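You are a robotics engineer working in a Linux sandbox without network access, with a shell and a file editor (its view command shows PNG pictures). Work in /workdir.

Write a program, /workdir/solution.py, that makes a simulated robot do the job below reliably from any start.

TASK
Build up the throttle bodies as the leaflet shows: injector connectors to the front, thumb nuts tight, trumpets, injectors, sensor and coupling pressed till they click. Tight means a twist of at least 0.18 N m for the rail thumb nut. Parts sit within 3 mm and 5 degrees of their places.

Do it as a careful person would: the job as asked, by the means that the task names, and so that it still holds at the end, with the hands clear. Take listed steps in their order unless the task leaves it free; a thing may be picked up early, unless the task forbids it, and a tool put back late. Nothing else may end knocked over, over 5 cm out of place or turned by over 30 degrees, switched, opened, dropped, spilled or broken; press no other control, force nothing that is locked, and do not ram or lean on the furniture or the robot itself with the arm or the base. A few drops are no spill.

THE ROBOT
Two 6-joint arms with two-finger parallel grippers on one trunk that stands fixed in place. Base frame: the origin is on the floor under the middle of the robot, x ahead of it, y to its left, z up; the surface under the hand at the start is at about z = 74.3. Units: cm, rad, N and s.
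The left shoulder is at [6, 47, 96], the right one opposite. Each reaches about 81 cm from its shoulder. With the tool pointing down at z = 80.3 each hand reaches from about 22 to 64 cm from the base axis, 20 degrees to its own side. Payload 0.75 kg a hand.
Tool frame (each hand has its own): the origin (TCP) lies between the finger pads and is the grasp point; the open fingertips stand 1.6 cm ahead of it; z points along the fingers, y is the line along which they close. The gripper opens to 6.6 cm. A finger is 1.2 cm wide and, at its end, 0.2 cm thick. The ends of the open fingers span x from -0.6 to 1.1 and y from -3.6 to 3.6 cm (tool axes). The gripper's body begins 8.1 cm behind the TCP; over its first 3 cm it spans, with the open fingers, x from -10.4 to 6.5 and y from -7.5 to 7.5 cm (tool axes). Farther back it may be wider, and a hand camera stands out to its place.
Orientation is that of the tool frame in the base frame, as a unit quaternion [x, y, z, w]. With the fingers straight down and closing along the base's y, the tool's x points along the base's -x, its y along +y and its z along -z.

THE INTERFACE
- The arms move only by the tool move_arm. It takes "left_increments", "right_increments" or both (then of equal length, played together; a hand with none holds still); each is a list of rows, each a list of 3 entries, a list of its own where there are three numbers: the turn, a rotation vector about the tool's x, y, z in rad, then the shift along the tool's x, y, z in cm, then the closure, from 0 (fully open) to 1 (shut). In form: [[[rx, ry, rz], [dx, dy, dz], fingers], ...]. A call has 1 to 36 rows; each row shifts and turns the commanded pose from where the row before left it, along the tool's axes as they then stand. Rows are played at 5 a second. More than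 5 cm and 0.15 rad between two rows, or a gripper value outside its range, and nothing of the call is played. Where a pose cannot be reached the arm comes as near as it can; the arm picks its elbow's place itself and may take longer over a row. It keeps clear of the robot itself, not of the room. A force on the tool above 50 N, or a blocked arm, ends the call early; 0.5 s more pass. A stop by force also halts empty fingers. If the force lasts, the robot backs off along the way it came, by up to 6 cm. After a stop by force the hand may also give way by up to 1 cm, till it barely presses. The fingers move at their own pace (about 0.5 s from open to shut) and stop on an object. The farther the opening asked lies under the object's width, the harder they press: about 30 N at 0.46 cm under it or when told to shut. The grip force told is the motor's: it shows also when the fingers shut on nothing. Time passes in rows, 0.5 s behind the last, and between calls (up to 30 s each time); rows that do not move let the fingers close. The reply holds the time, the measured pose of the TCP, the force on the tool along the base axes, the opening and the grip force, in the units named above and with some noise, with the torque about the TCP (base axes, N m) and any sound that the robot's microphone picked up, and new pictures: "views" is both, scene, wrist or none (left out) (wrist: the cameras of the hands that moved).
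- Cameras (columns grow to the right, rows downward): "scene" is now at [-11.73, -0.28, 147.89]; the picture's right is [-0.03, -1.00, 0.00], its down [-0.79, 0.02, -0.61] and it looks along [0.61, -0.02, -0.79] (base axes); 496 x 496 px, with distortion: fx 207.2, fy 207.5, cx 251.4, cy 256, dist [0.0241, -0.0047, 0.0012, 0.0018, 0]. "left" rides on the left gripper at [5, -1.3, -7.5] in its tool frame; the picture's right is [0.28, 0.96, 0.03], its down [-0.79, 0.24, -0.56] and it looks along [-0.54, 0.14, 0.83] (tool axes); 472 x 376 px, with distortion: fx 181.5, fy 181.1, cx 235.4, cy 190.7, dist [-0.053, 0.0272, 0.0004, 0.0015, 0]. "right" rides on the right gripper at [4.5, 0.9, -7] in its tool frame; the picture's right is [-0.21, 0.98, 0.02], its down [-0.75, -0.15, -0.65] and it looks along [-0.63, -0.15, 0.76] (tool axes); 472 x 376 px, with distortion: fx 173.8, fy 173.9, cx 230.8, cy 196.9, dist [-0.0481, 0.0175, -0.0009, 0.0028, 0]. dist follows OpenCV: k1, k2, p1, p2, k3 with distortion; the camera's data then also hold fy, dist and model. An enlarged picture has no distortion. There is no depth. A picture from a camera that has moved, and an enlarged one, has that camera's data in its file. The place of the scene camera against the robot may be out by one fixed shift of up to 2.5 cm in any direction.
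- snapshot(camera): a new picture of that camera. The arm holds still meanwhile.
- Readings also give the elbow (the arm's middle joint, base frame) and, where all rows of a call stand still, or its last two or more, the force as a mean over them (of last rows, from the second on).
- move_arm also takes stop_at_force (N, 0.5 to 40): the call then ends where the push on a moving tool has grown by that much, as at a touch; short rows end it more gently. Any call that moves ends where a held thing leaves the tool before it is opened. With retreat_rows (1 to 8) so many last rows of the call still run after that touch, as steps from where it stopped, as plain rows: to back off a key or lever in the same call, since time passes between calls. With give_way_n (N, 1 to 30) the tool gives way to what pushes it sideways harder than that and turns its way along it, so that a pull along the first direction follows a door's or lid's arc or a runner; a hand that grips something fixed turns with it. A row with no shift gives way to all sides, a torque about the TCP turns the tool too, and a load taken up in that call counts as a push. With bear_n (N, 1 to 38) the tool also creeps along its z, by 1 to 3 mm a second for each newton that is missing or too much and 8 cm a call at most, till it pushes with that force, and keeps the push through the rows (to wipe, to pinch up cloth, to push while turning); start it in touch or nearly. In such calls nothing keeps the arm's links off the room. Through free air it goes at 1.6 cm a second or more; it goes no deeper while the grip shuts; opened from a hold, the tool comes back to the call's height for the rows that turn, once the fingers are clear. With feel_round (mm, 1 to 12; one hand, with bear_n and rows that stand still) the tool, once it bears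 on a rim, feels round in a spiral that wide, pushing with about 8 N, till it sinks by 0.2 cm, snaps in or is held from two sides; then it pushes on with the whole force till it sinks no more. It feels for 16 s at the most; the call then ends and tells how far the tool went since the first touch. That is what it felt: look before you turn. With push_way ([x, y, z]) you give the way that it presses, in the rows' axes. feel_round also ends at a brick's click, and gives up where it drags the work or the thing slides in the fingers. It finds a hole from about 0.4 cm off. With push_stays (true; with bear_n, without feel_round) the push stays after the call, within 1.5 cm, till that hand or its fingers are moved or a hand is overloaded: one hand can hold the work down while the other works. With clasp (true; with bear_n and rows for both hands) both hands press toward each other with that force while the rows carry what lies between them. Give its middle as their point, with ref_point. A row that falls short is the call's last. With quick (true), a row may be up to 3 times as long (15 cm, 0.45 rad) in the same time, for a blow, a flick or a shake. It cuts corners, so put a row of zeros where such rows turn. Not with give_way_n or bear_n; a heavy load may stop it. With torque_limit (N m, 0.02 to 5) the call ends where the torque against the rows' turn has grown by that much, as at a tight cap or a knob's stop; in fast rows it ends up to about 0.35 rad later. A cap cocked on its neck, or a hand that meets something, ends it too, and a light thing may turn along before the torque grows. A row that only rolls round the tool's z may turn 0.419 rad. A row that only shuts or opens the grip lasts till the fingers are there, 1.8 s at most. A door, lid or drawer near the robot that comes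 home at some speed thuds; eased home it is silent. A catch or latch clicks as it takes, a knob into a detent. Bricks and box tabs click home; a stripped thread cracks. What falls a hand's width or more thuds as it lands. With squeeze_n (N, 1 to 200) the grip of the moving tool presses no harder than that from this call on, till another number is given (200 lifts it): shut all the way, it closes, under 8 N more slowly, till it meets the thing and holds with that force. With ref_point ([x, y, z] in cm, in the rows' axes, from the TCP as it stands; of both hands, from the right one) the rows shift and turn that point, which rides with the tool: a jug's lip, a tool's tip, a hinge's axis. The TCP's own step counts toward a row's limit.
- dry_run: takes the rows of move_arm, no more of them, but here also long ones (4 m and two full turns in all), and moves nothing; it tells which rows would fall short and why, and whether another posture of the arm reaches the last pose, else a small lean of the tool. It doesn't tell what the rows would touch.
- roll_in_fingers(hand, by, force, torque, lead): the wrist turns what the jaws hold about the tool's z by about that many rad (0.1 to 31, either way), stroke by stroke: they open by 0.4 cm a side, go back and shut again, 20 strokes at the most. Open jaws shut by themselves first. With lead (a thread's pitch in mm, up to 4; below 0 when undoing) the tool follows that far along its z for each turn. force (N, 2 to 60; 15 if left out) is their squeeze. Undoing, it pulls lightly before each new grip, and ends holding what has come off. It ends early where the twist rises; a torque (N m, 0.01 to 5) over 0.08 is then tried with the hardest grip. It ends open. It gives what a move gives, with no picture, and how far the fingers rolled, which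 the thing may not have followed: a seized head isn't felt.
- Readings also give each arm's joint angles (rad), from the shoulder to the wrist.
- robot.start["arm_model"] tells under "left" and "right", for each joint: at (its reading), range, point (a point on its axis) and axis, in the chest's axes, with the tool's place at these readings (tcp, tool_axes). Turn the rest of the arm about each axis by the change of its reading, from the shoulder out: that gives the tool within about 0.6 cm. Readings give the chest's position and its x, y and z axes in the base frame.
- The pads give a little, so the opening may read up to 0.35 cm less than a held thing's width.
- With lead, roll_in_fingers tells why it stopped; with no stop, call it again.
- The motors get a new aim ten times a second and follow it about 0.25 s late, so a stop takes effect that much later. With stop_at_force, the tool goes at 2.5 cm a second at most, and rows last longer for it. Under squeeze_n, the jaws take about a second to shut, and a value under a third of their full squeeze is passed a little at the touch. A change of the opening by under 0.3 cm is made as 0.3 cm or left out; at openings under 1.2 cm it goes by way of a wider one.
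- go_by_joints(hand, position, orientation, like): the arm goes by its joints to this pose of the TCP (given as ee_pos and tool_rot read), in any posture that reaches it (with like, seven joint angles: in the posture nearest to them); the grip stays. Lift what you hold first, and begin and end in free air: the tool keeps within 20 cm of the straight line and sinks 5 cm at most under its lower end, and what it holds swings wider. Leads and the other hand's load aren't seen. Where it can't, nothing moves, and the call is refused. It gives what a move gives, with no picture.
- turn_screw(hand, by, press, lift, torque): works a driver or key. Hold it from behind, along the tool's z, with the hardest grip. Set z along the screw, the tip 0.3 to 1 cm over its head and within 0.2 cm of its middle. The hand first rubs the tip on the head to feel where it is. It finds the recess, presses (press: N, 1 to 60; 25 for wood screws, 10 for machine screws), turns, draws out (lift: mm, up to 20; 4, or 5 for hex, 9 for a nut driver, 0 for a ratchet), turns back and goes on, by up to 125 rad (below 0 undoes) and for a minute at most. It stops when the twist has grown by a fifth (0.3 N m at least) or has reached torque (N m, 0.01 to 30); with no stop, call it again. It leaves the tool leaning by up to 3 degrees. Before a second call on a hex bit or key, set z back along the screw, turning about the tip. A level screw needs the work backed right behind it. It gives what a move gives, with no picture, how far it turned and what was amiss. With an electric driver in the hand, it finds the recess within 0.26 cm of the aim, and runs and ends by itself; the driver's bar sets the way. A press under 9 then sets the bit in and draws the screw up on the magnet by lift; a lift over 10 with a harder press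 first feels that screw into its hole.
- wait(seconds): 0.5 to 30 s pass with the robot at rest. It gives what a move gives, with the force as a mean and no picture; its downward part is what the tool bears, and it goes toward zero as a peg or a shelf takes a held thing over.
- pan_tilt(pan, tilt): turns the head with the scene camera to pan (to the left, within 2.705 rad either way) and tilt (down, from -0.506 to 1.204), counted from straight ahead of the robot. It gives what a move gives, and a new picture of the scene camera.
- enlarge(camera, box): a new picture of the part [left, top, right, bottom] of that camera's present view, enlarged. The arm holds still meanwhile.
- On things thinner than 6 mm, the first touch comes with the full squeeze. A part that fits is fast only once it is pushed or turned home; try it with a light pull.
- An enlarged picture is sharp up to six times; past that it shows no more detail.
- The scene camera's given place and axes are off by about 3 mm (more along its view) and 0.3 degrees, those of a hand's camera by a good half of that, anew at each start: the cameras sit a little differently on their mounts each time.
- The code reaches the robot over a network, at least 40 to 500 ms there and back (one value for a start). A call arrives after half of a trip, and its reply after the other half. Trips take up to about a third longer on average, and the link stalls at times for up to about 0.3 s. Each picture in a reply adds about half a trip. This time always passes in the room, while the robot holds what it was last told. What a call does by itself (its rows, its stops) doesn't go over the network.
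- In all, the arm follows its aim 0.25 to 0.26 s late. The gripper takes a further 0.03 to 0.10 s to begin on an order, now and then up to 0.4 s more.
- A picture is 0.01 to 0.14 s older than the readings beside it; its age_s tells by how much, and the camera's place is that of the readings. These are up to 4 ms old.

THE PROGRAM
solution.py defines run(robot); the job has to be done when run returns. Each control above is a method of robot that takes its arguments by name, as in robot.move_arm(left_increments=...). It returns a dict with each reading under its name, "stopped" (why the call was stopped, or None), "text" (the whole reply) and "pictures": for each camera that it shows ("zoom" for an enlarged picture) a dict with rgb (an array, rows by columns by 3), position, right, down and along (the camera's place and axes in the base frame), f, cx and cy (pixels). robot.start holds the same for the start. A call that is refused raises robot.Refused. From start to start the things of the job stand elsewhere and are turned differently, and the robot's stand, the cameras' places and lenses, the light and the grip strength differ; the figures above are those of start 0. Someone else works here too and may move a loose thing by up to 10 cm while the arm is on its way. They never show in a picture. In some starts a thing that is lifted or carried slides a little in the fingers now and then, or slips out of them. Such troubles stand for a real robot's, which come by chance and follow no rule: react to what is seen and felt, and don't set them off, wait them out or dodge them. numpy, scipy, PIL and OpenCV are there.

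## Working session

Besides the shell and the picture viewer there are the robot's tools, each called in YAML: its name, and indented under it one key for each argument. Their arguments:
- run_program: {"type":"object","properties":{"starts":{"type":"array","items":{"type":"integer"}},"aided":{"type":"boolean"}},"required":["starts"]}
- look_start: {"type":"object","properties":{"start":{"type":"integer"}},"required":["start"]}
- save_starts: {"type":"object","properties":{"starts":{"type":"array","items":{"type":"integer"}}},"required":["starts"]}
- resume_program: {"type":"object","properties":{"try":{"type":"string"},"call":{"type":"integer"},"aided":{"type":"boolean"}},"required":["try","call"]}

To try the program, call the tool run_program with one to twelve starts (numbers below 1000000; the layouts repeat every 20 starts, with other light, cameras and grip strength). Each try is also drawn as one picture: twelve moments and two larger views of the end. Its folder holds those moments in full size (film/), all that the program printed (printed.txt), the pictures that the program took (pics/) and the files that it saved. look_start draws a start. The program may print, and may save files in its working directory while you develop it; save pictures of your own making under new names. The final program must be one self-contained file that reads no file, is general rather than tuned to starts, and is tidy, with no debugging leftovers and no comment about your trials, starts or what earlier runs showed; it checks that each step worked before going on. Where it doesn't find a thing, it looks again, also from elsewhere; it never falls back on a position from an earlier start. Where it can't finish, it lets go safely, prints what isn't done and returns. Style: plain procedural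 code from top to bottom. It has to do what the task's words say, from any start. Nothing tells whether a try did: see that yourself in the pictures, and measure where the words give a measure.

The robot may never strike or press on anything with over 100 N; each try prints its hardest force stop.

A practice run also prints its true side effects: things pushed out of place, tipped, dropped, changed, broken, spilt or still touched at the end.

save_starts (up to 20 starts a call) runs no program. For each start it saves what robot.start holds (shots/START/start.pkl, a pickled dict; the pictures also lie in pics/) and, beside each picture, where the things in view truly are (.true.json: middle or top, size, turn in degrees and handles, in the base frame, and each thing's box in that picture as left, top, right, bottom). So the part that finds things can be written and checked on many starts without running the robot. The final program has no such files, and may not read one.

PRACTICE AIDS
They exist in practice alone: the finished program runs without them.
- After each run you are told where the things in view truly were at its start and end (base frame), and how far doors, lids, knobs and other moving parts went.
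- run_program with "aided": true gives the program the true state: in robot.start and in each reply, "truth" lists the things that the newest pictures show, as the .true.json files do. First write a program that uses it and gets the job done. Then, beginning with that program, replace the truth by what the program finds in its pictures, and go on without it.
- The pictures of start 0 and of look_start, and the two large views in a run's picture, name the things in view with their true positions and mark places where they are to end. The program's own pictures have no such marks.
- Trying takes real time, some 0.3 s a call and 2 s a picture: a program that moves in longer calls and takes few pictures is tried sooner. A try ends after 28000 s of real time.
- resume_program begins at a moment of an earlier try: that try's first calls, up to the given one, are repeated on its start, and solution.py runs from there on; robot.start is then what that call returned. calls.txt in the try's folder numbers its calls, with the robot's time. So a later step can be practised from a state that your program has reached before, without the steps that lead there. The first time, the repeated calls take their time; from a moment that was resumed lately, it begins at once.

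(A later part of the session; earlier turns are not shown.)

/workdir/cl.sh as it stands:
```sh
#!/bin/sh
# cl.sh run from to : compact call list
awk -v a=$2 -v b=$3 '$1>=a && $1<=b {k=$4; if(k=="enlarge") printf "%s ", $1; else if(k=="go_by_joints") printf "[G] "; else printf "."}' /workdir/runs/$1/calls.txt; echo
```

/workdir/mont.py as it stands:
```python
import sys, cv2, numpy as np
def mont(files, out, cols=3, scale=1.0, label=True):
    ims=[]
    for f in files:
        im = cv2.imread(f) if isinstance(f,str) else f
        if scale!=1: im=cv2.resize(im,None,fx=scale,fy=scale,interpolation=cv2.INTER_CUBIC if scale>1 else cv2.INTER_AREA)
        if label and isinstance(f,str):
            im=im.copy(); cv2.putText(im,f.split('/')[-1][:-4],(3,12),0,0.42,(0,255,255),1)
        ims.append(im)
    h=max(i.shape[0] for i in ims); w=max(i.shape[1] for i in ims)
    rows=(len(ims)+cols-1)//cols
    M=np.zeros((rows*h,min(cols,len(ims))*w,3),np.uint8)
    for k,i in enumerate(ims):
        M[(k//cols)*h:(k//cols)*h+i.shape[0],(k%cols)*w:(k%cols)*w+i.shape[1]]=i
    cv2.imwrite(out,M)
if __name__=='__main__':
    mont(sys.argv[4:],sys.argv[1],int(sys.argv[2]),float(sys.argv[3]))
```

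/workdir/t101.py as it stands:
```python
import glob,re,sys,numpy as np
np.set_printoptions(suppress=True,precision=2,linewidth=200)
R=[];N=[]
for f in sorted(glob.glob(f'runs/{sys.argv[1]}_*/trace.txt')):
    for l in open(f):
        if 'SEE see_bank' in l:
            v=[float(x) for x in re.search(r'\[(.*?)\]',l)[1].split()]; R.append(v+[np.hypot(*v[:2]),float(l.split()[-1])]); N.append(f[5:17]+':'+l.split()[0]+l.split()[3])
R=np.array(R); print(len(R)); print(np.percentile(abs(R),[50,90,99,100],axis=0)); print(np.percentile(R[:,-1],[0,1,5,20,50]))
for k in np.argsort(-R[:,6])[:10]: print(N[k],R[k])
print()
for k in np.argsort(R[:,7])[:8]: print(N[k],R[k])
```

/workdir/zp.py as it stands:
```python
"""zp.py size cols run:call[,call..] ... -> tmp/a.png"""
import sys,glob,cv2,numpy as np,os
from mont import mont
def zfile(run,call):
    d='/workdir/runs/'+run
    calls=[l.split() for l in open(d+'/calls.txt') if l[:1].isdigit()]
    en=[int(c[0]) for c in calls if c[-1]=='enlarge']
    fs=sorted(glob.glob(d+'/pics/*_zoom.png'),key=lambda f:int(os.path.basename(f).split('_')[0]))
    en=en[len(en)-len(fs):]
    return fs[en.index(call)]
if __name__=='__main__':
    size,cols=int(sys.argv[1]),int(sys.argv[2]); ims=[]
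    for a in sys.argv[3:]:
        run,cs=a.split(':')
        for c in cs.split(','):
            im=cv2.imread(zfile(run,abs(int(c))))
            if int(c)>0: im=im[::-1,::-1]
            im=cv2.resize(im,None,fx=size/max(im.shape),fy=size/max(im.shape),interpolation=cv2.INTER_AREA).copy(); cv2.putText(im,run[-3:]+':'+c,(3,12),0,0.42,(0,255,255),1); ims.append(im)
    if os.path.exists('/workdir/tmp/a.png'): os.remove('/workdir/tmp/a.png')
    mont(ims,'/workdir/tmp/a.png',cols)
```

run_program:
  starts: [314,315,317,340,341,342,343,344,345,346,347,348]

```text
start 314: the program ran to its end; ended at 2220 s after 1210 calls; force stops 0; side effects: none; picture: runs/063_start314/film.png
truly, at the start (base frame, cm): trumpet seal ring middle [34.1, -19.8, 74.0]; trumpet seal ring middle [62.3, -51.9, 74.0]; trumpet seal ring middle [73.7, -43.1, 74.0]; fuel rail middle [54.3, 26.8, 75.2], turned -90.0 degrees; short intake trumpet middle [52.5, -53.2, 75.6], turned 90.0 degrees; green injector middle [62.9, 22.9, 76.8], turned -89.0 degrees; long intake trumpet middle [62.2, -43.7, 76.7], turned -17.0 degrees; green injector middle [62.9, 18.2, 76.8], turned -89.0 degrees; short intake trumpet middle [56.3, -34.0, 75.6], turned 106.0 degrees; green injector middle [63.0, 13.5, 76.8], turned -89.0 degrees; air pressure sensor middle [63.4, 27.6, 76.3], turned -89.0 degrees; fuel coupling middle [42.0, 4.2, 75.3], turned 91.0 degrees; rail thumb nut middle [38.0, 15.9, 74.3], turned 53.0 degrees; rail thumb nut middle [38.5, 22.7, 74.3], turned 81.0 degrees; throttle body bank middle [57.3, -10.5, 78.7], turned -100.0 degrees
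truly, at the end (base frame, cm): trumpet seal ring middle [33.6, 2.5, 80.0]; trumpet seal ring middle [33.5, -4.7, 80.0]; trumpet seal ring middle [33.5, -12.2, 80.0]; fuel rail middle [27.9, -4.8, 81.8], turned -91.0 degrees; short intake trumpet middle [33.6, 2.7, 82.5], turned 151.0 degrees; long intake trumpet middle [33.5, -4.8, 83.5], turned 1.0 degrees; short intake trumpet middle [33.4, -12.3, 82.5], turned 168.0 degrees; air pressure sensor middle [34.4, 8.1, 78.0], turned 152.0 degrees; fuel coupling middle [27.9, -4.8, 84.0], turned 82.0 degrees; rail thumb nut middle [27.9, -16.1, 83.0], turned -104.0 degrees; rail thumb nut middle [28.1, 6.6, 83.0], turned 158.0 degrees
done 1210 real 3437 cpu 118

start 315: the program ran to its end; ended at 1974 s after 878 calls; force stops 0; side effects: none; picture: runs/063_start315/film.png
truly, at the start (base frame, cm): trumpet seal ring middle [30.8, -3.3, 74.6]; trumpet seal ring middle [54.2, -26.4, 74.6]; trumpet seal ring middle [52.7, -47.2, 74.6]; fuel rail middle [59.9, 11.9, 75.8], turned -80.0 degrees; short intake trumpet middle [65.6, -38.4, 76.1], turned 103.0 degrees; green injector middle [52.8, 37.8, 77.4], turned -84.0 degrees; long intake trumpet middle [64.6, -26.0, 77.2], turned 95.0 degrees; green injector middle [53.3, 33.4, 77.4], turned -84.0 degrees; short intake trumpet middle [50.7, -18.2, 76.1], turned 111.0 degrees; green injector middle [53.8, 28.9, 77.4], turned -84.0 degrees; air pressure sensor middle [52.9, 42.3, 76.8], turned -84.0 degrees; fuel coupling middle [33.0, 26.6, 75.9], turned 76.0 degrees; rail thumb nut middle [44.5, 28.3, 75.0], turned -133.0 degrees; rail thumb nut middle [33.0, 40.4, 75.0], turned 114.0 degrees; throttle body bank middle [49.3, 5.2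, 79.1], turned -64.0 degrees; throttle body leaflet middle [78.6, 12.1, 87.8], turned -78.0 degrees
truly, at the end (base frame, cm): trumpet seal ring middle [32.4, 3.0, 80.4]; trumpet seal ring middle [33.1, -11.1, 80.4]; trumpet seal ring middle [32.8, -4.0, 80.4]; fuel rail middle [27.5, -4.5, 82.1], turned -87.0 degrees; short intake trumpet middle [33.2, -11.2, 82.7], turned 165.0 degrees; green injector middle [26.7, 2.7, 79.0], turned -87.0 degrees; long intake trumpet middle [32.8, -4.1, 83.7], turned 124.0 degrees; green injector middle [27.0, -4.4, 79.0], turned -86.0 degrees; short intake trumpet middle [32.4, 3.0, 82.7], turned 144.0 degrees; green injector middle [27.4, -11.5, 79.0], turned -84.0 degrees; air pressure sensor middle [32.9, 8.2, 78.5], turned -111.0 degrees; fuel coupling middle [27.5, -4.5, 84.1], turned 49.0 degrees; rail thumb nut middle [27.0, 6.4, 83.2], turned 150.0 degrees; rail thumb nut middle [28.1, -15.2, 83.2], turned 104.0 degrees
done 878 real 2993 cpu 121

start 317: the program ran to its end; ended at 2574 s after 1368 calls; force stops 0; side effects: none; picture: runs/063_start317/film.png
truly, at the start (base frame, cm): trumpet seal ring middle [40.7, -26.9, 74.4]; trumpet seal ring middle [66.3, -11.2, 74.4]; trumpet seal ring middle [67.1, -21.3, 74.4]; fuel rail middle [52.1, 30.8, 75.7], turned 100.0 degrees; short intake trumpet middle [69.4, -46.8, 76.1], turned -37.0 degrees; green injector middle [58.0, 29.5, 77.3], turned -85.0 degrees; long intake trumpet middle [58.6, -22.7, 77.1], turned -49.0 degrees; green injector middle [58.4, 24.8, 77.3], turned -85.0 degrees; short intake trumpet middle [59.4, -34.6, 76.1], turned 111.0 degrees; green injector middle [58.8, 20.2, 77.3], turned -85.0 degrees;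 air pressure sensor middle [58.2, 34.2, 76.7], turned -85.0 degrees; fuel coupling middle [38.9, 10.0, 75.8], turned 79.0 degrees; rail thumb nut middle [35.6, 22.7, 74.8], turned 74.0 degrees; rail thumb nut middle [47.7, 21.0, 74.8], turned 82.0 degrees; throttle body bank middle [54.2, -4.5, 79.2], turned -116.0 degrees
truly, at the end (base frame, cm): trumpet seal ring middle [32.7, 2.1, 80.5]; trumpet seal ring middle [32.7, -12.6, 80.5]; trumpet seal ring middle [32.8, -5.2, 80.5]; fuel rail middle [27.3, -5.4, 82.3], turned 89.0 degrees; short intake trumpet middle [32.8, 2.0, 82.9], turned 15.0 degrees; green injector middle [26.8, 2.1, 79.1], turned -91.0 degrees; long intake trumpet middle [32.7, -5.4, 83.9], turned -40.0 degrees; green injector middle [26.8, -5.3, 79.1], turned -91.0 degrees; short intake trumpet middle [32.7, -12.8, 82.9], turned 67.0 degrees; green injector middle [26.7, -12.7, 79.1], turned -90.0 degrees; air pressure sensor middle [33.6, 7.4, 78.5], turned -48.0 degrees; fuel coupling middle [27.3, -5.4, 84.3], turned 30.0 degrees; rail thumb nut middle [27.2, -16.6, 83.4], turned 165.0 degrees; rail thumb nut middle [27.4, 5.9, 83.4], turned 127.0 degrees
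done 1368 real 4093 cpu 137

start 340: the program ran to its end; ended at 2009 s after 1060 calls; force stops 0; side effects: none; picture: runs/063_start340/film.png
truly, at the start (base frame, cm): trumpet seal ring middle [40.7, 5.3, 74.6]; trumpet seal ring middle [24.9, -37.9, 74.6]; trumpet seal ring middle [32.3, -4.1, 74.6]; fuel rail middle [56.9, 43.4, 75.9], turned 64.0 degrees; short intake trumpet middle [62.2, -26.8, 76.3], turned -129.0 degrees; green injector middle [63.2, 29.1, 77.5], turned -96.0 degrees; long intake trumpet middle [63.3, -36.7, 77.3], turned 50.0 degrees; green injector middle [62.7, 24.4, 77.5], turned -96.0 degrees; short intake trumpet middle [51.6, -32.9, 76.3], turned 64.0 degrees; green injector middle [62.2, 19.7, 77.5], turned -96.0 degrees; air pressure sensor middle [64.2, 33.8, 76.9], turned -96.0 degrees; fuel coupling middle [42.2, 16.5, 76.0], turned 89.0 degrees; rail thumb nut middle [54.9, 24.4, 75.0], turned 119.0 degrees; rail thumb nut middle [45.1, 25.2, 75.0], turned 102.0 degrees; throttle body bank middle [53.4, -1.1, 79.4], turned -125.0 degrees
truly, at the end (base frame, cm): trumpet seal ring middle [34.2, -5.2, 80.8]; trumpet seal ring middle [33.7, -12.7, 80.8]; trumpet seal ring middle [34.4, 2.4, 80.8]; fuel rail middle [28.4, -5.0, 82.6], turned -93.0 degrees; short intake trumpet middle [33.6, -12.8, 83.2], turned -114.0 degrees; green injector middle [27.5, -12.5, 79.3], turned -93.0 degrees; long intake trumpet middle [34.0, -5.3, 84.3], turned 87.0 degrees; green injector middle [27.9, -5.0, 79.3], turned -93.0 degrees; short intake trumpet middle [34.4, 2.3, 83.2], turned 102.0 degrees; green injector middle [28.3, 2.6, 79.3], turned -92.0 degrees; air pressure sensor middle [35.4, 7.8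, 78.7], turned -158.0 degrees; fuel coupling middle [28.4, -5.0, 84.7], turned 55.0 degrees; rail thumb nut middle [27.9, -16.5, 83.7], turned -81.0 degrees; rail thumb nut middle [29.0, 6.5, 83.7], turned -56.0 degrees
done 1060 real 3105 cpu 104

start 341: the program ran to its end; ended at 1736 s after 988 calls; force stops 0; side effects: none; picture: runs/063_start341/film.png
truly, at the start (base frame, cm): trumpet seal ring middle [72.9, -27.1, 73.7]; trumpet seal ring middle [30.0, 1.5, 73.7]; trumpet seal ring middle [37.7, -31.8, 73.7]; fuel rail middle [56.4, 37.5, 74.9], turned -105.0 degrees; short intake trumpet middle [54.0, -12.8, 75.3], turned 34.0 degrees; green injector middle [63.8, 38.9, 76.5], turned -95.0 degrees; long intake trumpet middle [51.2, -42.9, 76.3], turned 177.0 degrees; green injector middle [63.3, 34.3, 76.5], turned -95.0 degrees; short intake trumpet middle [54.4, -24.6, 75.3], turned 98.0 degrees; green injector middle [62.9, 29.7, 76.5], turned -95.0 degrees; air pressure sensor middle [64.7, 43.5, 75.9], turned -95.0 degrees; fuel coupling middle [40.5, 19.6, 75.0], turned 81.0 degrees; rail thumb nut middle [46.9, 26.4, 74.1], turned 93.0 degrees; rail thumb nut middle [49.1, 39.8, 74.1], turned 84.0 degrees
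truly, at the end (base frame, cm): trumpet seal ring middle [33.2, -11.9, 79.6]; trumpet seal ring middle [33.3, 2.6, 79.6]; trumpet seal ring middle [33.2, -4.5, 79.6]; fuel rail middle [27.9, -4.6, 81.4], turned 90.0 degrees; short intake trumpet middle [33.4, 2.8, 82.0], turned 63.0 degrees; green injector middle [27.4, -4.5, 78.3], turned -89.0 degrees; long intake trumpet middle [33.4, -4.5, 83.1], turned -123.0 degrees; green injector middle [27.4, 2.8, 78.3], turned -90.0 degrees; short intake trumpet middle [33.4, -11.9, 82.0], turned 159.0 degrees; green injector middle [27.4, -11.9, 78.3], turned -89.0 degrees; air pressure sensor middle [34.1, 8.2, 77.7], turned -125.0 degrees; fuel coupling middle [27.9, -4.6, 83.5], turned 52.0 degrees; rail thumb nut middle [28.0, -15.7, 82.5], turned 33.0 degrees; rail thumb nut middle [28.0, 6.7, 82.5], turned -70.0 degrees
done 988 real 2581 cpu 109

start 342: the program ran to its end; ended at 1603 s after 875 calls; force stops 0; side effects: none; picture: runs/063_start342/film.png
truly, at the start (base frame, cm): trumpet seal ring middle [50.6, -39.7, 75.2]; trumpet seal ring middle [37.6, -14.5, 75.2]; trumpet seal ring middle [31.5, -35.1, 75.2]; fuel rail middle [54.5, 43.5, 76.4], turned -10.0 degrees; short intake trumpet middle [60.5, -14.4, 76.8], turned -10.0 degrees; green injector middle [58.9, 30.5, 78.1], turned -95.0 degrees; long intake trumpet middle [44.5, -47.0, 77.9], turned 97.0 degrees; green injector middle [58.4, 25.8, 78.1], turned -95.0 degrees; short intake trumpet middle [49.5, -25.2, 76.8], turned 92.0 degrees; green injector middle [58.0, 21.2, 78.1], turned -95.0 degrees; air pressure sensor middle [59.8, 35.1, 77.5], turned -95.0 degrees; fuel coupling middle [32.7, 16.3, 75.8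], turned -39.0 degrees; rail thumb nut middle [32.6, 20.9, 75.6], turned 93.0 degrees; rail thumb nut middle [35.2, 38.0, 75.6], turned -89.0 degrees; throttle body bank middle [48.7, -0.3, 79.9], turned -89.0 degrees
truly, at the end (base frame, cm): trumpet seal ring middle [33.0, -11.9, 81.2]; trumpet seal ring middle [33.1, 2.7, 81.2]; trumpet seal ring middle [33.0, -4.4, 81.2]; fuel rail middle [27.4, -4.6, 83.0], turned -90.0 degrees; short intake trumpet middle [32.9, -12.0, 83.6], turned 19.0 degrees; green injector middle [27.0, 2.8, 79.8], turned -90.0 degrees; long intake trumpet middle [32.9, -4.6, 84.7], turned 157.0 degrees; green injector middle [26.9, -4.6, 79.8], turned -89.0 degrees; short intake trumpet middle [33.0, 2.8, 83.6], turned 122.0 degrees; green injector middle [26.9, -11.9, 79.8], turned -90.0 degrees; air pressure sensor middle [33.8, 8.3, 79.3], turned -125.0 degrees; fuel coupling middle [27.4, -4.6, 85.1], turned 18.0 degrees; rail thumb nut middle [27.4, -15.8, 84.2], turned 24.0 degrees; rail thumb nut middle [27.5, 6.7, 84.2], turned 120.0 degrees
done 875 real 2455 cpu 110

start 343: the program ran to its end; ended at 2255 s after 1230 calls; force stops 0; side effects: none; picture: runs/063_start343/film.png
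truly, at the start (base frame, cm): trumpet seal ring middle [31.4, 5.0, 73.8]; trumpet seal ring middle [29.3, -7.5, 73.8]; trumpet seal ring middle [66.0, -35.2, 73.8]; fuel rail middle [54.7, 35.8, 75.0], turned -111.0 degrees; short intake trumpet middle [52.4, -21.5, 75.4], turned -158.0 degrees; green injector middle [61.6, 36.0, 76.6], turned -96.0 degrees; long intake trumpet middle [48.9, -46.3, 76.4], turned 171.0 degrees; green injector middle [61.1, 31.4, 76.6], turned -96.0 degrees; short intake trumpet middle [49.9, -29.5, 75.4], turned 118.0 degrees; green injector middle [60.6, 26.9, 76.6], turned -96.0 degrees; air pressure sensor middle [62.7, 40.5, 76.0], turned -96.0 degrees; fuel coupling middle [31.2, 19.0, 75.1], turned 30.0 degrees; rail thumb nut middle [45.0, 31.5, 74.2], turned 94.0 degrees; rail thumb nut middle [38.5, 34.0, 74.2], turned 69.0 degrees; throttle body bank middle [50.8, 3.6, 78.4], turned -85.0 degrees
truly, at the end (base frame, cm): trumpet seal ring middle [33.3, 3.2, 79.7]; trumpet seal ring middle [33.5, -3.8, 79.7]; trumpet seal ring middle [33.6, -11.2, 79.7]; fuel rail middle [28.1, -4.0, 81.5], turned 90.0 degrees; short intake trumpet middle [33.4, 3.3, 82.1], turned -135.0 degrees; green injector middle [27.5, 3.3, 78.3], turned -90.0 degrees; long intake trumpet middle [33.4, -4.0, 83.1], turned -126.0 degrees; green injector middle [27.5, -4.0, 78.3], turned -91.0 degrees; short intake trumpet middle [33.4, -11.3, 82.1], turned 179.0 degrees; green injector middle [27.5, -11.3, 78.3], turned -88.0 degrees; air pressure sensor middle [34.2, 8.6, 77.8], turned 113.0 degrees; fuel coupling middle [28.1, -4.0, 83.7], turned -5.0 degrees; rail thumb nut middle [28.1, 7.1, 82.6], turned -75.0 degrees; rail thumb nut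 middle [28.0, -15.1, 82.6], turned -71.0 degrees
done 1230 real 3615 cpu 122

start 344: the program ran to its end; ended at 1930 s after 986 calls; force stops 0; side effects: none; picture: runs/063_start344/film.png
truly, at the start (base frame, cm): trumpet seal ring middle [34.6, -5.9, 74.5]; trumpet seal ring middle [63.0, -24.9, 74.5]; trumpet seal ring middle [52.6, -43.3, 74.5]; fuel rail middle [68.9, 21.7, 75.7], turned 76.0 degrees; short intake trumpet middle [52.2, -28.6, 76.1], turned 15.0 degrees; green injector middle [57.0, 27.7, 77.3], turned -89.0 degrees; long intake trumpet middle [67.1, -32.7, 77.1], turned 94.0 degrees; green injector middle [57.1, 23.1, 77.3], turned -89.0 degrees; short intake trumpet middle [54.4, -35.1, 76.1], turned 75.0 degrees; green injector middle [57.2, 18.5, 77.3], turned -89.0 degrees; air pressure sensor middle [57.4, 32.3, 76.8], turned -89.0 degrees; fuel coupling middle [35.7, 6.0, 75.8], turned 136.0 degrees; rail thumb nut middle [35.0, 22.7, 74.9], turned 83.0 degrees; rail thumb nut middle [35.3, 28.4, 74.9], turned 99.0 degrees; throttle body bank middle [51.2, -6.0, 79.1], turned -44.0 degrees
truly, at the end (base frame, cm): trumpet seal ring middle [32.3, 2.9, 80.4]; trumpet seal ring middle [32.8, -11.6, 80.4]; trumpet seal ring middle [32.5, -4.3, 80.4]; fuel rail middle [27.3, -4.6, 82.2], turned -89.0 degrees; short intake trumpet middle [32.7, -11.7, 82.8], turned 77.0 degrees; green injector middle [26.6, 2.7, 79.1], turned -90.0 degrees; long intake trumpet middle [32.6, -4.4, 83.8], turned 124.0 degrees; green injector middle [26.7, -4.6, 79.1], turned -88.0 degrees; short intake trumpet middle [32.4, 2.8, 82.8], turned 165.0 degrees; green injector middle [26.9, -11.8, 79.1], turned -88.0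 degrees; air pressure sensor middle [33.1, 8.2, 78.5], turned -148.0 degrees; fuel coupling middle [27.3, -4.6, 84.2], turned 80.0 degrees; rail thumb nut middle [27.5, -15.6, 83.3], turned -67.0 degrees; rail thumb nut middle [27.0, 6.5, 83.3], turned 28.0 degrees
done 986 real 2792 cpu 116

start 345: the program ran to its end; ended at 1639 s after 967 calls; force stops 0; side effects: none; picture: runs/063_start345/film.png
truly, at the start (base frame, cm): trumpet seal ring middle [61.6, -19.0, 75.1]; trumpet seal ring middle [64.2, -34.8, 75.1]; trumpet seal ring middle [26.6, -36.1, 75.1]; fuel rail middle [29.7, 32.7, 76.3], turned -99.0 degrees; short intake trumpet middle [51.1, -48.5, 76.6], turned 68.0 degrees; green injector middle [56.0, 28.0, 77.9], turned -90.0 degrees; long intake trumpet middle [53.7, -29.4, 77.7], turned 101.0 degrees; green injector middle [56.0, 23.4, 77.9], turned -90.0 degrees; short intake trumpet middle [56.7, -38.5, 76.6], turned 77.0 degrees; green injector middle [56.0, 18.9, 77.9], turned -90.0 degrees; air pressure sensor middle [56.5, 32.6, 77.3], turned -90.0 degrees; fuel coupling middle [34.1, 12.2, 76.4], turned 98.0 degrees; rail thumb nut middle [48.7, 27.9, 75.4], turned 77.0 degrees; rail thumb nut middle [38.3, 24.7, 75.4], turned 91.0 degrees; throttle body bank middle [48.7, -5.1, 79.7], turned -126.0 degrees
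truly, at the end (base frame, cm): trumpet seal ring middle [32.9, -12.9, 81.0]; trumpet seal ring middle [32.8, -5.4, 81.0]; trumpet seal ring middle [32.3, 1.6, 81.0]; fuel rail middle [27.3, -5.9, 82.7], turned -88.0 degrees; short intake trumpet middle [32.4, 1.6, 83.3], turned 132.0 degrees; green injector middle [26.5, 1.4, 79.6], turned -87.0 degrees; long intake trumpet middle [32.7, -5.6, 84.4], turned 133.0 degrees; green injector middle [26.9, -5.6, 79.6], turned -112.0 degrees; short intake trumpet middle [33.0, -12.9, 83.3], turned 141.0 degrees; green injector middle [27.1, -13.1, 79.6], turned -86.0 degrees; air pressure sensor middle [33.0, 7.0, 79.0], turned -26.0 degrees; fuel coupling middle [27.3, -5.9, 84.8], turned 12.0 degrees; rail thumb nut middle [27.8, -16.9, 83.8], turned 26.0 degrees; rail thumb nut middle [26.9, 5.3, 83.8], turned 8.0 degrees
done 967 real 2685 cpu 127

start 346: the program ran to its end; ended at 2181 s after 1016 calls; force stops 0; side effects: none; picture: runs/063_start346/film.png
truly, at the start (base frame, cm): trumpet seal ring middle [31.0, -11.4, 75.3]; trumpet seal ring middle [54.8, -44.9, 75.3]; trumpet seal ring middle [57.2, -34.7, 75.3]; fuel rail middle [52.5, 9.9, 76.5], turned -83.0 degrees; short intake trumpet middle [52.7, -65.7, 76.8], turned 135.0 degrees; long intake trumpet middle [45.2, -44.8, 77.8], turned 78.0 degrees; short intake trumpet middle [52.7, -56.3, 76.8], turned 89.0 degrees; green injector middle [57.9, 1.8, 78.0], turned -96.0 degrees; air pressure sensor middle [59.9, 14.9, 77.5], turned -96.0 degrees; fuel coupling middle [32.2, -4.7, 75.8], turned -91.0 degrees; rail thumb nut middle [47.1, 9.4, 75.7], turned 78.0 degrees; rail thumb nut middle [43.7, 18.8, 75.7],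 turned 79.0 degrees; throttle body bank middle [48.2, -20.5, 79.8], turned -96.0 degrees
truly, at the end (base frame, cm): trumpet seal ring middle [33.1, -10.7, 81.0]; trumpet seal ring middle [33.1, -3.4, 81.0]; fuel rail middle [27.8, -3.6, 82.7], turned -89.0 degrees; short intake trumpet middle [33.1, -10.5, 83.3], turned -136.0 degrees; green injector middle [27.4, -10.6, 79.7], turned -88.0 degrees; long intake trumpet middle [33.0, -3.5, 84.3], turned 135.0 degrees; short intake trumpet middle [32.9, 3.5, 83.3], turned 178.0 degrees; air pressure sensor middle [33.6, 8.7, 79.2], turned 142.0 degrees; fuel coupling middle [27.8, -3.6, 84.7], turned 0.0 degrees; rail thumb nut middle [28.0, -14.3, 83.8], turned 54.0 degrees; rail thumb nut middle [27.7, 7.2, 83.8], turned 36.0 degrees
done 1016 real 3226 cpu 154

start 347: the program ran to its end; ended at 2093 s after 1193 calls; force stops 0; side effects: none; picture: runs/063_start347/film.png
truly, at the start (base frame, cm): trumpet seal ring middle [35.6, -10.6, 74.4]; trumpet seal ring middle [63.6, -43.6, 74.4]; trumpet seal ring middle [27.8, -26.7, 74.4]; fuel rail middle [33.6, 14.2, 75.6], turned 86.0 degrees; short intake trumpet middle [41.1, -62.5, 76.0], turned -38.0 degrees; green injector middle [57.3, 18.4, 77.2], turned -91.0 degrees; long intake trumpet middle [50.8, -45.6, 77.0], turned 66.0 degrees; green injector middle [57.3, 13.8, 77.2], turned -91.0 degrees; short intake trumpet middle [59.0, -33.7, 76.0], turned 135.0 degrees; green injector middle [57.2, 9.3, 77.2], turned -91.0 degrees; air pressure sensor middle [57.9, 22.9, 76.7], turned -91.0 degrees; fuel coupling middle [50.8, 8.4, 75.7], turned 117.0 degrees; rail thumb nut middle [41.5, 11.6, 74.8], turned -161.0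 degrees; rail thumb nut middle [47.5, 18.5, 74.8], turned 113.0 degrees; throttle body bank middle [50.0, -12.6, 79.0], turned -139.0 degrees
truly, at the end (base frame, cm): trumpet seal ring middle [33.3, 1.9, 80.3]; trumpet seal ring middle [32.9, -5.6, 80.3]; trumpet seal ring middle [32.6, -12.6, 80.3]; fuel rail middle [27.6, -5.1, 82.1], turned 87.0 degrees; short intake trumpet middle [33.2, 1.8, 82.6], turned 43.0 degrees; green injector middle [27.0, -5.1, 78.9], turned -93.0 degrees; long intake trumpet middle [32.9, -5.4, 83.7], turned 132.0 degrees; green injector middle [26.7, -12.3, 78.9], turned -92.0 degrees; short intake trumpet middle [32.5, -12.6, 82.6], turned -163.0 degrees; green injector middle [27.4, 2.1, 78.9], turned -95.0 degrees; air pressure sensor middle [34.3, 7.0, 78.4], turned -121.0 degrees; fuel coupling middle [27.6, -5.1, 84.0], turned 52.0 degrees; rail thumb nut middle [27.0, -16.2, 83.1], turned 37.0 degrees; rail thumb nut middle [28.1, 5.8, 83.1], turned -126.0 degrees
done 1193 real 3220 cpu 178

start 348: the program ran to its end; ended at 1986 s after 1153 calls; force stops 0; side effects: none; picture: runs/063_start348/film.png
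truly, at the start (base frame, cm): trumpet seal ring middle [38.9, -9.5, 74.8]; trumpet seal ring middle [33.7, -30.6, 74.8]; trumpet seal ring middle [61.7, -29.8, 74.8]; fuel rail middle [40.9, 38.7, 75.9], turned -22.0 degrees; short intake trumpet middle [50.0, -29.8, 76.3], turned -89.0 degrees; green injector middle [57.4, 26.9, 77.5], turned -89.0 degrees; long intake trumpet middle [41.1, -55.7, 77.3], turned 96.0 degrees; green injector middle [57.4, 22.4, 77.5], turned -89.0 degrees; short intake trumpet middle [50.8, -38.3, 76.3], turned -79.0 degrees; green injector middle [57.5, 17.9, 77.5], turned -89.0 degrees; air pressure sensor middle [57.8, 31.4, 76.9], turned -89.0 degrees; fuel coupling middle [44.0, 12.9, 76.0], turned 108.0 degrees; rail thumb nut middle [31.0, 11.4, 75.1], turned -174.0 degrees; rail thumb nut middle [42.3, 22.1, 75.1], turned 135.0 degrees; throttle body bank middle [50.8, -6.2, 79.3], turned -93.0 degrees
truly, at the end (base frame, cm): trumpet seal ring middle [31.9, 6.0, 80.5]; trumpet seal ring middle [37.5, -4.0, 74.8]; trumpet seal ring middle [32.6, -7.9, 80.5]; fuel rail middle [27.0, -1.1, 82.3], turned -87.0 degrees; short intake trumpet middle [32.0, 6.3, 82.8], turned -42.0 degrees; green injector middle [26.2, 6.0, 79.2], turned -86.0 degrees; long intake trumpet middle [32.3, -0.8, 83.9], turned 152.0 degrees; green injector middle [26.5, -1.1, 79.2], turned -88.0 degrees; short intake trumpet middle [32.6, -7.9, 82.8], turned -21.0 degrees; green injector middle [26.8, -8.1, 79.2], turned -88.0 degrees; air pressure sensor middle [32.5, 11.5, 78.6], turned -116.0 degrees; fuel coupling middle [27.0, -1.1, 84.2], turned 81.0 degrees; rail thumb nut middle [27.5, -11.9, 83.3], turned 113.0 degrees; rail thumb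 nut middle [26.6, 9.8, 83.3], turned 9.0 degrees
done 1153 real 3251 cpu 145
```

```bash
cd /workdir && for f in runs/063_*/trace.txt; do grep -h PRINT $f | sed "s/PRINT/$(basename $(dirname $f) | cut -c10-)/" ; done | cut -c1-140; awk '/MARK 1$/,/MARK 2$/' runs/063_start345/trace.txt | grep -v "settle>creep\|EVENT" | cut -c1-150 | head -70
```

```text
988 317 Trying again: the short trumpet is not on its seat
671 343 Trying again: the nut does not lie as it did
448 344 Trying again: the rail does not lie as it did
336 345 Trying again: the injector does not come off its seat
350 345 The injector has clicked home 25 degrees askew and cannot be pulled off.
712 345 Trying again: a move was stopped: stopped in row 9 (right hand): the held thing left the tool; the commanded pose is now the measure
777 345 Trying again: a move was stopped: stopped in row 8 (right hand): the held thing left the tool; the commanded pose is now the measure
823 345 Trying again: a move was stopped: stopped in row 10 (right hand): the held thing left the tool; the commanded pose is now the measur
279 MARK 1
281 t459 survey>park>travel r - p[52.6  10.46 25.14] tilt[0.2 0.2] yaw-106.5 F[1 0 4] gap5.48 g0.1 T0.01 
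284 SEE bank_in s bank [ 0.58 -0.13  0.01 -0.03  0.   -0.38] q 0.68
285 t466 pick>grip>travel l - p[-29.97  21.93   9.71] tilt[4.8 7. ] yaw-127.6 F[-1  1  3] gap4.54 g0.0 T-0.05 
286 SEE see_loose l injector [-0.18  0.35 -0.21  0.45 -0.23 -2.68] q 0.75
295 t478 pick>grip>set_fingers l - p[-30.04  22.21   4.32] tilt[4.8 5.8] yaw-130.6 F[-4  2  2] gap0.73 g32.9 T-0.04 
296 t480 bring_part>pick>creep l injector p[-30.34  21.96   2.58] tilt[ 0.4 -0.1] yaw4.3 F[ 5 -1 -4] gap0.7 g33.2 T-0.04 
297 SEE see_load l injector [ 0.03 -0.15 -0.14  1.13 -0.26  2.66] q 0.79
298 t488 insert>line_up>travel l injector p[-0.11 -3.27  5.81] tilt[-0.6 -0.5] yaw-0.0 F[ 1 -2  3] gap0.7 g33.0 T0.04 
299 SEE see_bank l bank [-0.03 -0.03 -0.03 -0.02 -0.11 -0.16] q 0.62
300 SEE see_load l injector [-0.05  0.07  0.09 -1.11 -0.14 -1.01] q 0.78
307 t497 dab>lower>creep l injector p[-0.17 -3.26  3.84] tilt[-1.7 -1. ] yaw0.1 F[-4 11  0] gap0.7 g32.9 T0.03 
308 t498 dab>lower>creep l injector p[ 0.21 -3.08  3.86] tilt[-2.6 -1.5] yaw-0.1 F[ 0 -2  3] gap0.7 g32.9 T-0.06 
309 t500 dab>lower>creep l injector p[ 0.07 -3.15  3.59] tilt[-2.3 -1.3] yaw-0.1 F[ 1 -2  3] gap0.7 g33.3 T-0.01 
310 t501 dab>lower>creep l injector p[-0.08 -3.21  3.24] tilt[-2.1 -1. ] yaw0.1 F[-2  7  2] gap0.7 g33.4 T0.0 
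311 t502 dab>lower>creep l injector p[-0.06 -3.2   3.22] tilt[-2.1 -1. ] yaw0.1 F[-3  8  6] gap0.7 g32.6 T-0.04 
312 t503 dab>lower>creep l injector p[ 0.06 -3.07  3.06] tilt[-2.3 -1.1] yaw0.1 F[-2  8  8] gap0.7 g33.1 T0.03 
313 t504 dab>lower>creep l injector p[-0.1  -3.21  2.37] tilt[-1.7 -1. ] yaw0.1 F[-3  9  5] gap0.7 g32.6 T0.0 
314 t506 insert>dab>relax l injector p[-0.1  -3.19  2.38] tilt[-1.7 -1. ] yaw-0.0 F[ 4 -9  4] gap0.7 g33.0 T0.02 
315 SEE see_load l injector [ 0.06 -0.16 -0.03 -3.16 -1.7   0.47] q 0.8
316 t507 insert>draw_off>relax l injector p[ 0.2  -3.04  2.38] tilt[-4.7 -2.9] yaw0.3 F[ 2 -4  2] gap0.7 g33.0 T-0.02 
317 t508 insert>draw_off>set_fingers l - p[-0.23 -3.16  6.37] tilt[7.2 5.6] yaw-136.6 F[-1  3 -1] gap2.4 g0.1 T-0.02 
318 t510 insert>draw_off>creep l - p[-0.41 -3.29  9.69] tilt[7.6 5.9] yaw-136.5 F[ 2 -4 -4] gap2.4 g0.1 T0.0 
320 t522 hover>park>travel l - p[-64.28   2.7   25.58] tilt[-0.1  0.6] yaw-66.4 F[1 0 4] gap2.4 g0.0 T0.01 
322 t531 inspect>hover>travel r - p[ 0.51 -3.3  11.17] tilt[-1.3  1. ] yaw-22.5 F[2 1 3] gap5.48 g0.1 T0.0 
323 SEE see_bank r bank [ 0.08 -0.01 -0.02  0.16 -0.02  0.07] q 0.68
324 SEE inspect r injector [  0.23   0.12  -1.55   5.25   1.88 -25.87] q 0.83
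324 SITS injector [-0.12 -3.18  2.28] [0.1 0.3] -25.4
325 t537 pick>grip>travel r - p[ 0.18 -3.16 11.5 ] tilt[-1.4  0.4] yaw-86.1 F[ 0 -1  2] gap4.48 g0.0 T0.02 
326 SEE see_loose r injector [ 0.01 -0.3   0.09  0.31 -0.3  -0.61] q 0.76
331 t545 pick>grip>set_fingers r - p[ 0.13 -3.2   6.68] tilt[ 0.5 -0.6] yaw-85.6 F[-1 -1  2] gap0.73 g33.1 T0.11 snap
332 t546 bring_part>pick>creep r injector p[ 0.74 -3.55  2.51] tilt[-0.9  0.6] yaw-25.8 F[ 10  20 -17] gap0.73 g33.3 T0.09 
333 t548 bring_part>pick>creep r injector p[ 0.81 -3.7   2.39] tilt[-0.7  0.8] yaw-26.0 F[ 0  1 12] gap0.73 g33.1 T0.0 
334 t549 pick>draw_off>relax r injector p[ 0.82 -3.72  2.39] tilt[-0.8  0.9] yaw-26.1 F[0 0 2] gap0.73 g33.1 T-0.03 
335 t550 pick>draw_off>set_fingers r - p[ 0.68 -3.75  6.7 ] tilt[ 1.6 -1.5] yaw-85.8 F[ 0  0 -1] gap2.43 g0.0 T-0.02 
336 t552 pick>draw_off>creep r - p[ 0.81 -3.7   9.94] tilt[ 0.6 -0.7] yaw-85.5 F[ 1  0 -4] gap2.43 g0.1 T-0.04 
336 PRINT Trying again: the injector does not come off its seat
338 t554 recover>relax r - p[ 0.86 -3.61 10.02] tilt[ 0.6 -0.7] yaw-85.7 F[-1 -1 -2] gap2.43 g0.0 T-0.02 
339 t555 recover>set_fingers r - p[ 0.86 -3.61 10.02] tilt[ 0.6 -0.7] yaw-85.7 F[-1 -2 -2] gap2.43 g0.0 T-0.02 
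340 t557 recover>glide r - p[ 0.85 -3.52 16.52] tilt[ 0.6 -1. ] yaw-85.8 F[ 0 -1 -4] gap2.43 g0.0 T-0.02 
343 t568 survey>park>travel r - p[52.43 10.1  25.57] tilt[0.2 0.2] yaw-106.4 F[ 2 -1  3] gap2.43 g0.1 T0.04 
346 SEE bank_in s bank [-0.06 -0.71  0.01 -0.02  0.    1.  ] q 0.69
348 t578 inspect>hover>travel r - p[ 0.43 -3.16 11.28] tilt[-1.5  0.9] yaw-23.7 F[1 2 4] gap5.51 g0.0 T0.01 
349 SEE see_bank r bank [ 0.09 -0.02  0.02 -0.04 -0.04 -0.08] q 0.69
350 SEE inspect r injector [ 0.04  0.11 -1.68  0.31  0.22  0.54] q 0.83
350 SITS injector [-0.13 -3.18  2.19] [0.4 0.6] -24.9
350 PRINT The injector has clicked home 25 degrees askew and cannot be pulled off.
350 MARK 2
```

```bash
cd /workdir && awk '/MARK 8$/,/MARK 9$/' runs/063_start348/trace.txt | grep -v "settle>creep\|EVENT\|lower>creep" | cut -c1-150 | head -60; python3 t101.py 063 | head -6
```

```text
817 MARK 8
819 t1450 survey>park>travel l - p[-64.64   6.27  26.51] tilt[0.2 2.2] yaw-70.8 F[1 0 4] gap5.46 g0.0 T-0.01 
822 SEE bank_in s bank [ 0.77  0.51 -0.01 -0.02  0.   -0.57] q 0.71
823 t1457 pick>grip>travel r - p[25.54  2.56  5.29] tilt[-0.1  0.3] yaw-60.1 F[2 2 3] gap4.54 g0.0 T-0.01 
824 SEE see_loose r ring [-0.44  0.13  0.14  0.02 -0.63 -0.16] q 0.91
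834 t1470 pick>grip>relax r - p[25.24  2.28  0.02] tilt[0.  0.1] yaw-60.9 F[2 0 0] gap0.84 g0.1 T0.03 
835 t1472 pick>grip>set_fingers r - p[25.18  2.26  0.04] tilt[-0.1 -0. ] yaw-60.9 F[ 1  0 -2] gap4.31 g0.0 T0.01 
836 t1474 bring_ring>pick>creep r ring p[25.23  2.24  3.93] tilt[-0.  -0.7] yaw89.0 F[ 4  3 -5] gap4.31 g0.1 T-0.05 
838 t1480 bring_ring>place_ring>travel r ring p[0.16 2.   9.2 ] tilt[ 0.4 -0.4] yaw115.5 F[1 2 4] gap4.31 g0.1 T0.02 
839 SEE see_bank r bank [-0.02 -0.03  0.13  0.25  0.27  0.19] q 0.57
839 SEE see_bank r bank [-0.89 -0.53  0.13  0.26  0.27  0.19] q 0.57
839 SEE see_bank r bank [-0.02 -1.03  0.13  0.25  0.27  0.19] q 0.57
839 SEE see_bank r bank [ 0.85 -0.53  0.13  0.25  0.27  0.19] q 0.57
839 SEE see_bank r bank [0.85 0.47 0.13 0.25 0.27 0.19] q 0.57
839 SEE see_bank r bank [-0.02  0.97  0.13  0.26  0.27  0.19] q 0.57
839 SEE see_bank r bank [-0.89  0.47  0.13  0.26  0.27  0.19] q 0.57
846 t1490 place_ring>sweep_ring>set_fingers r ring p[0.32 1.99 7.48] tilt[-1.1 -0.5] yaw115.4 F[-2 -3  1] gap3.02 g0.0 T-0.02 
849 t1493 place_ring>sweep_ring>relax r ring p[0.21 1.95 7.09] tilt[-1.1 -0.4] yaw115.6 F[-1 -1 -1] gap3.02 g0.0 T0.04 
850 t1496 place_ring>sweep_ring>roll r ring p[-0.03  2.37  7.15] tilt[-1.3 -0.2] yaw-107.3 F[-1 -2 -1] gap3.02 g0.1 T-0.02 
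851 t1500 place_ring>sweep_ring>roll r ring p[-0.34  2.15  7.2 ] tilt[-1.2 -0.5] yaw-22.0 F[ 0 -1  0] gap3.02 g0.1 T0.01 
852 t1503 place_ring>sweep_ring>roll r ring p[0.12 2.02 7.29] tilt[-1.1 -0.4] yaw115.1 F[-1 -1  0] gap3.02 g0.0 T0.01 
853 t1504 sweep_ring>draw_off>relax r ring p[0.13 2.02 7.29] tilt[-1.1 -0.4] yaw114.9 F[-3 -6 -3] gap3.02 g0.0 T0.01 
854 t1505 sweep_ring>draw_off>set_fingers r - p[0.14 2.02 7.44] tilt[1.1 0.4] yaw-35.1 F[-3 -5 -2] gap2.21 g0.0 T0.01 
855 t1507 sweep_ring>draw_off>creep r - p[ 0.25  1.92 10.76] tilt[0.2 0.7] yaw-35.1 F[ 0  2 -4] gap2.21 g0.1 T0.02 
856 t1509 check_ring>hover>travel r - p[ 0.37  1.59 12.99] tilt[-1.1  2.2] yaw-34.1 F[2 1 3] gap5.52 g0.1 T0.02 
857 SEE see_bank r bank [-0.02  0.01  0.03  0.03 -0.02 -0.05] q 0.65
858 MARK 9
1741
[[0.38 0.48 0.05 0.13 0.09 0.13 0.93 0.58]
 [0.94 1.02 0.2  0.44 0.46 0.62 1.16 0.69]
 [1.49 1.33 0.58 0.95 1.54 2.11 1.65 0.73]
 [1.88 1.9  1.89 2.35 3.37 8.   2.12 0.83]]
[0.21 0.31 0.4  0.5  0.58]
```

```bash
cd /workdir && ./cl.sh 063_start348 815 1153; grep MARK runs/063_start348/trace.txt | tr '\n' ' '; python3 zp.py 330 4 063_start348:817,837,840,857,858,-860
```

```text
.816 817 ..820 821 822 .824 ............837 .839 840 ................857 858 ..861 862 863 .865 ..........876 .878 879 ..................898 899 ..902 903 904 .906 .......914 .916 917 ...............933 .............947 948 ........................973 974 .................................1008 1009 .....................1031 1032 1033 1034 1035 1036 1037 1038 1039 1040 1041 1042 .1044 .....1050 ..1053 1054 ........1063 ...........1075 1076 .................1094 1095 1096 .1098 .......1106 .1108 1109 .......1117 ...........1129 1130 .......................
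57 MARK -2 193 MARK -1 232 MARK 0 284 MARK 1 340 MARK 2 402 MARK 3 456 MARK 4 609 MARK 5 711 MARK 6 772 MARK 7 817 MARK 8 858 MARK 9 899 MARK 10 1028 MARK 11 1091 MARK 12 1151 MARK 13 Traceback (most recent call last):
  File "/workdir/zp.py", line 16, in <module>
    im=cv2.imread(zfile(run,abs(int(c))))
                  ~~~~~^^^^^^^^^^^^^^^^^
  File "/workdir/zp.py", line 10, in zfile
    return fs[en.index(call)]
              ~~~~~~~~^^^^^^
ValueError: 860 is not in list
```

View /workdir/tmp/a.png

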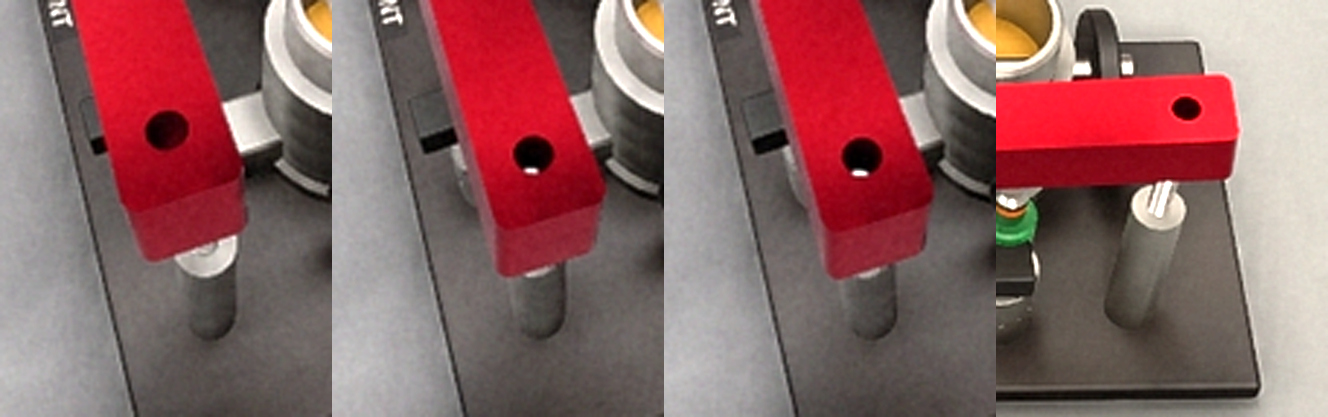

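```bash
cd /workdir && rm -f tmp/a.png; python3 zp.py 300 3 063_start348:817,837,840,857,858,-861 && ls tmp/a.png
```

```text
tmp/a.png
```

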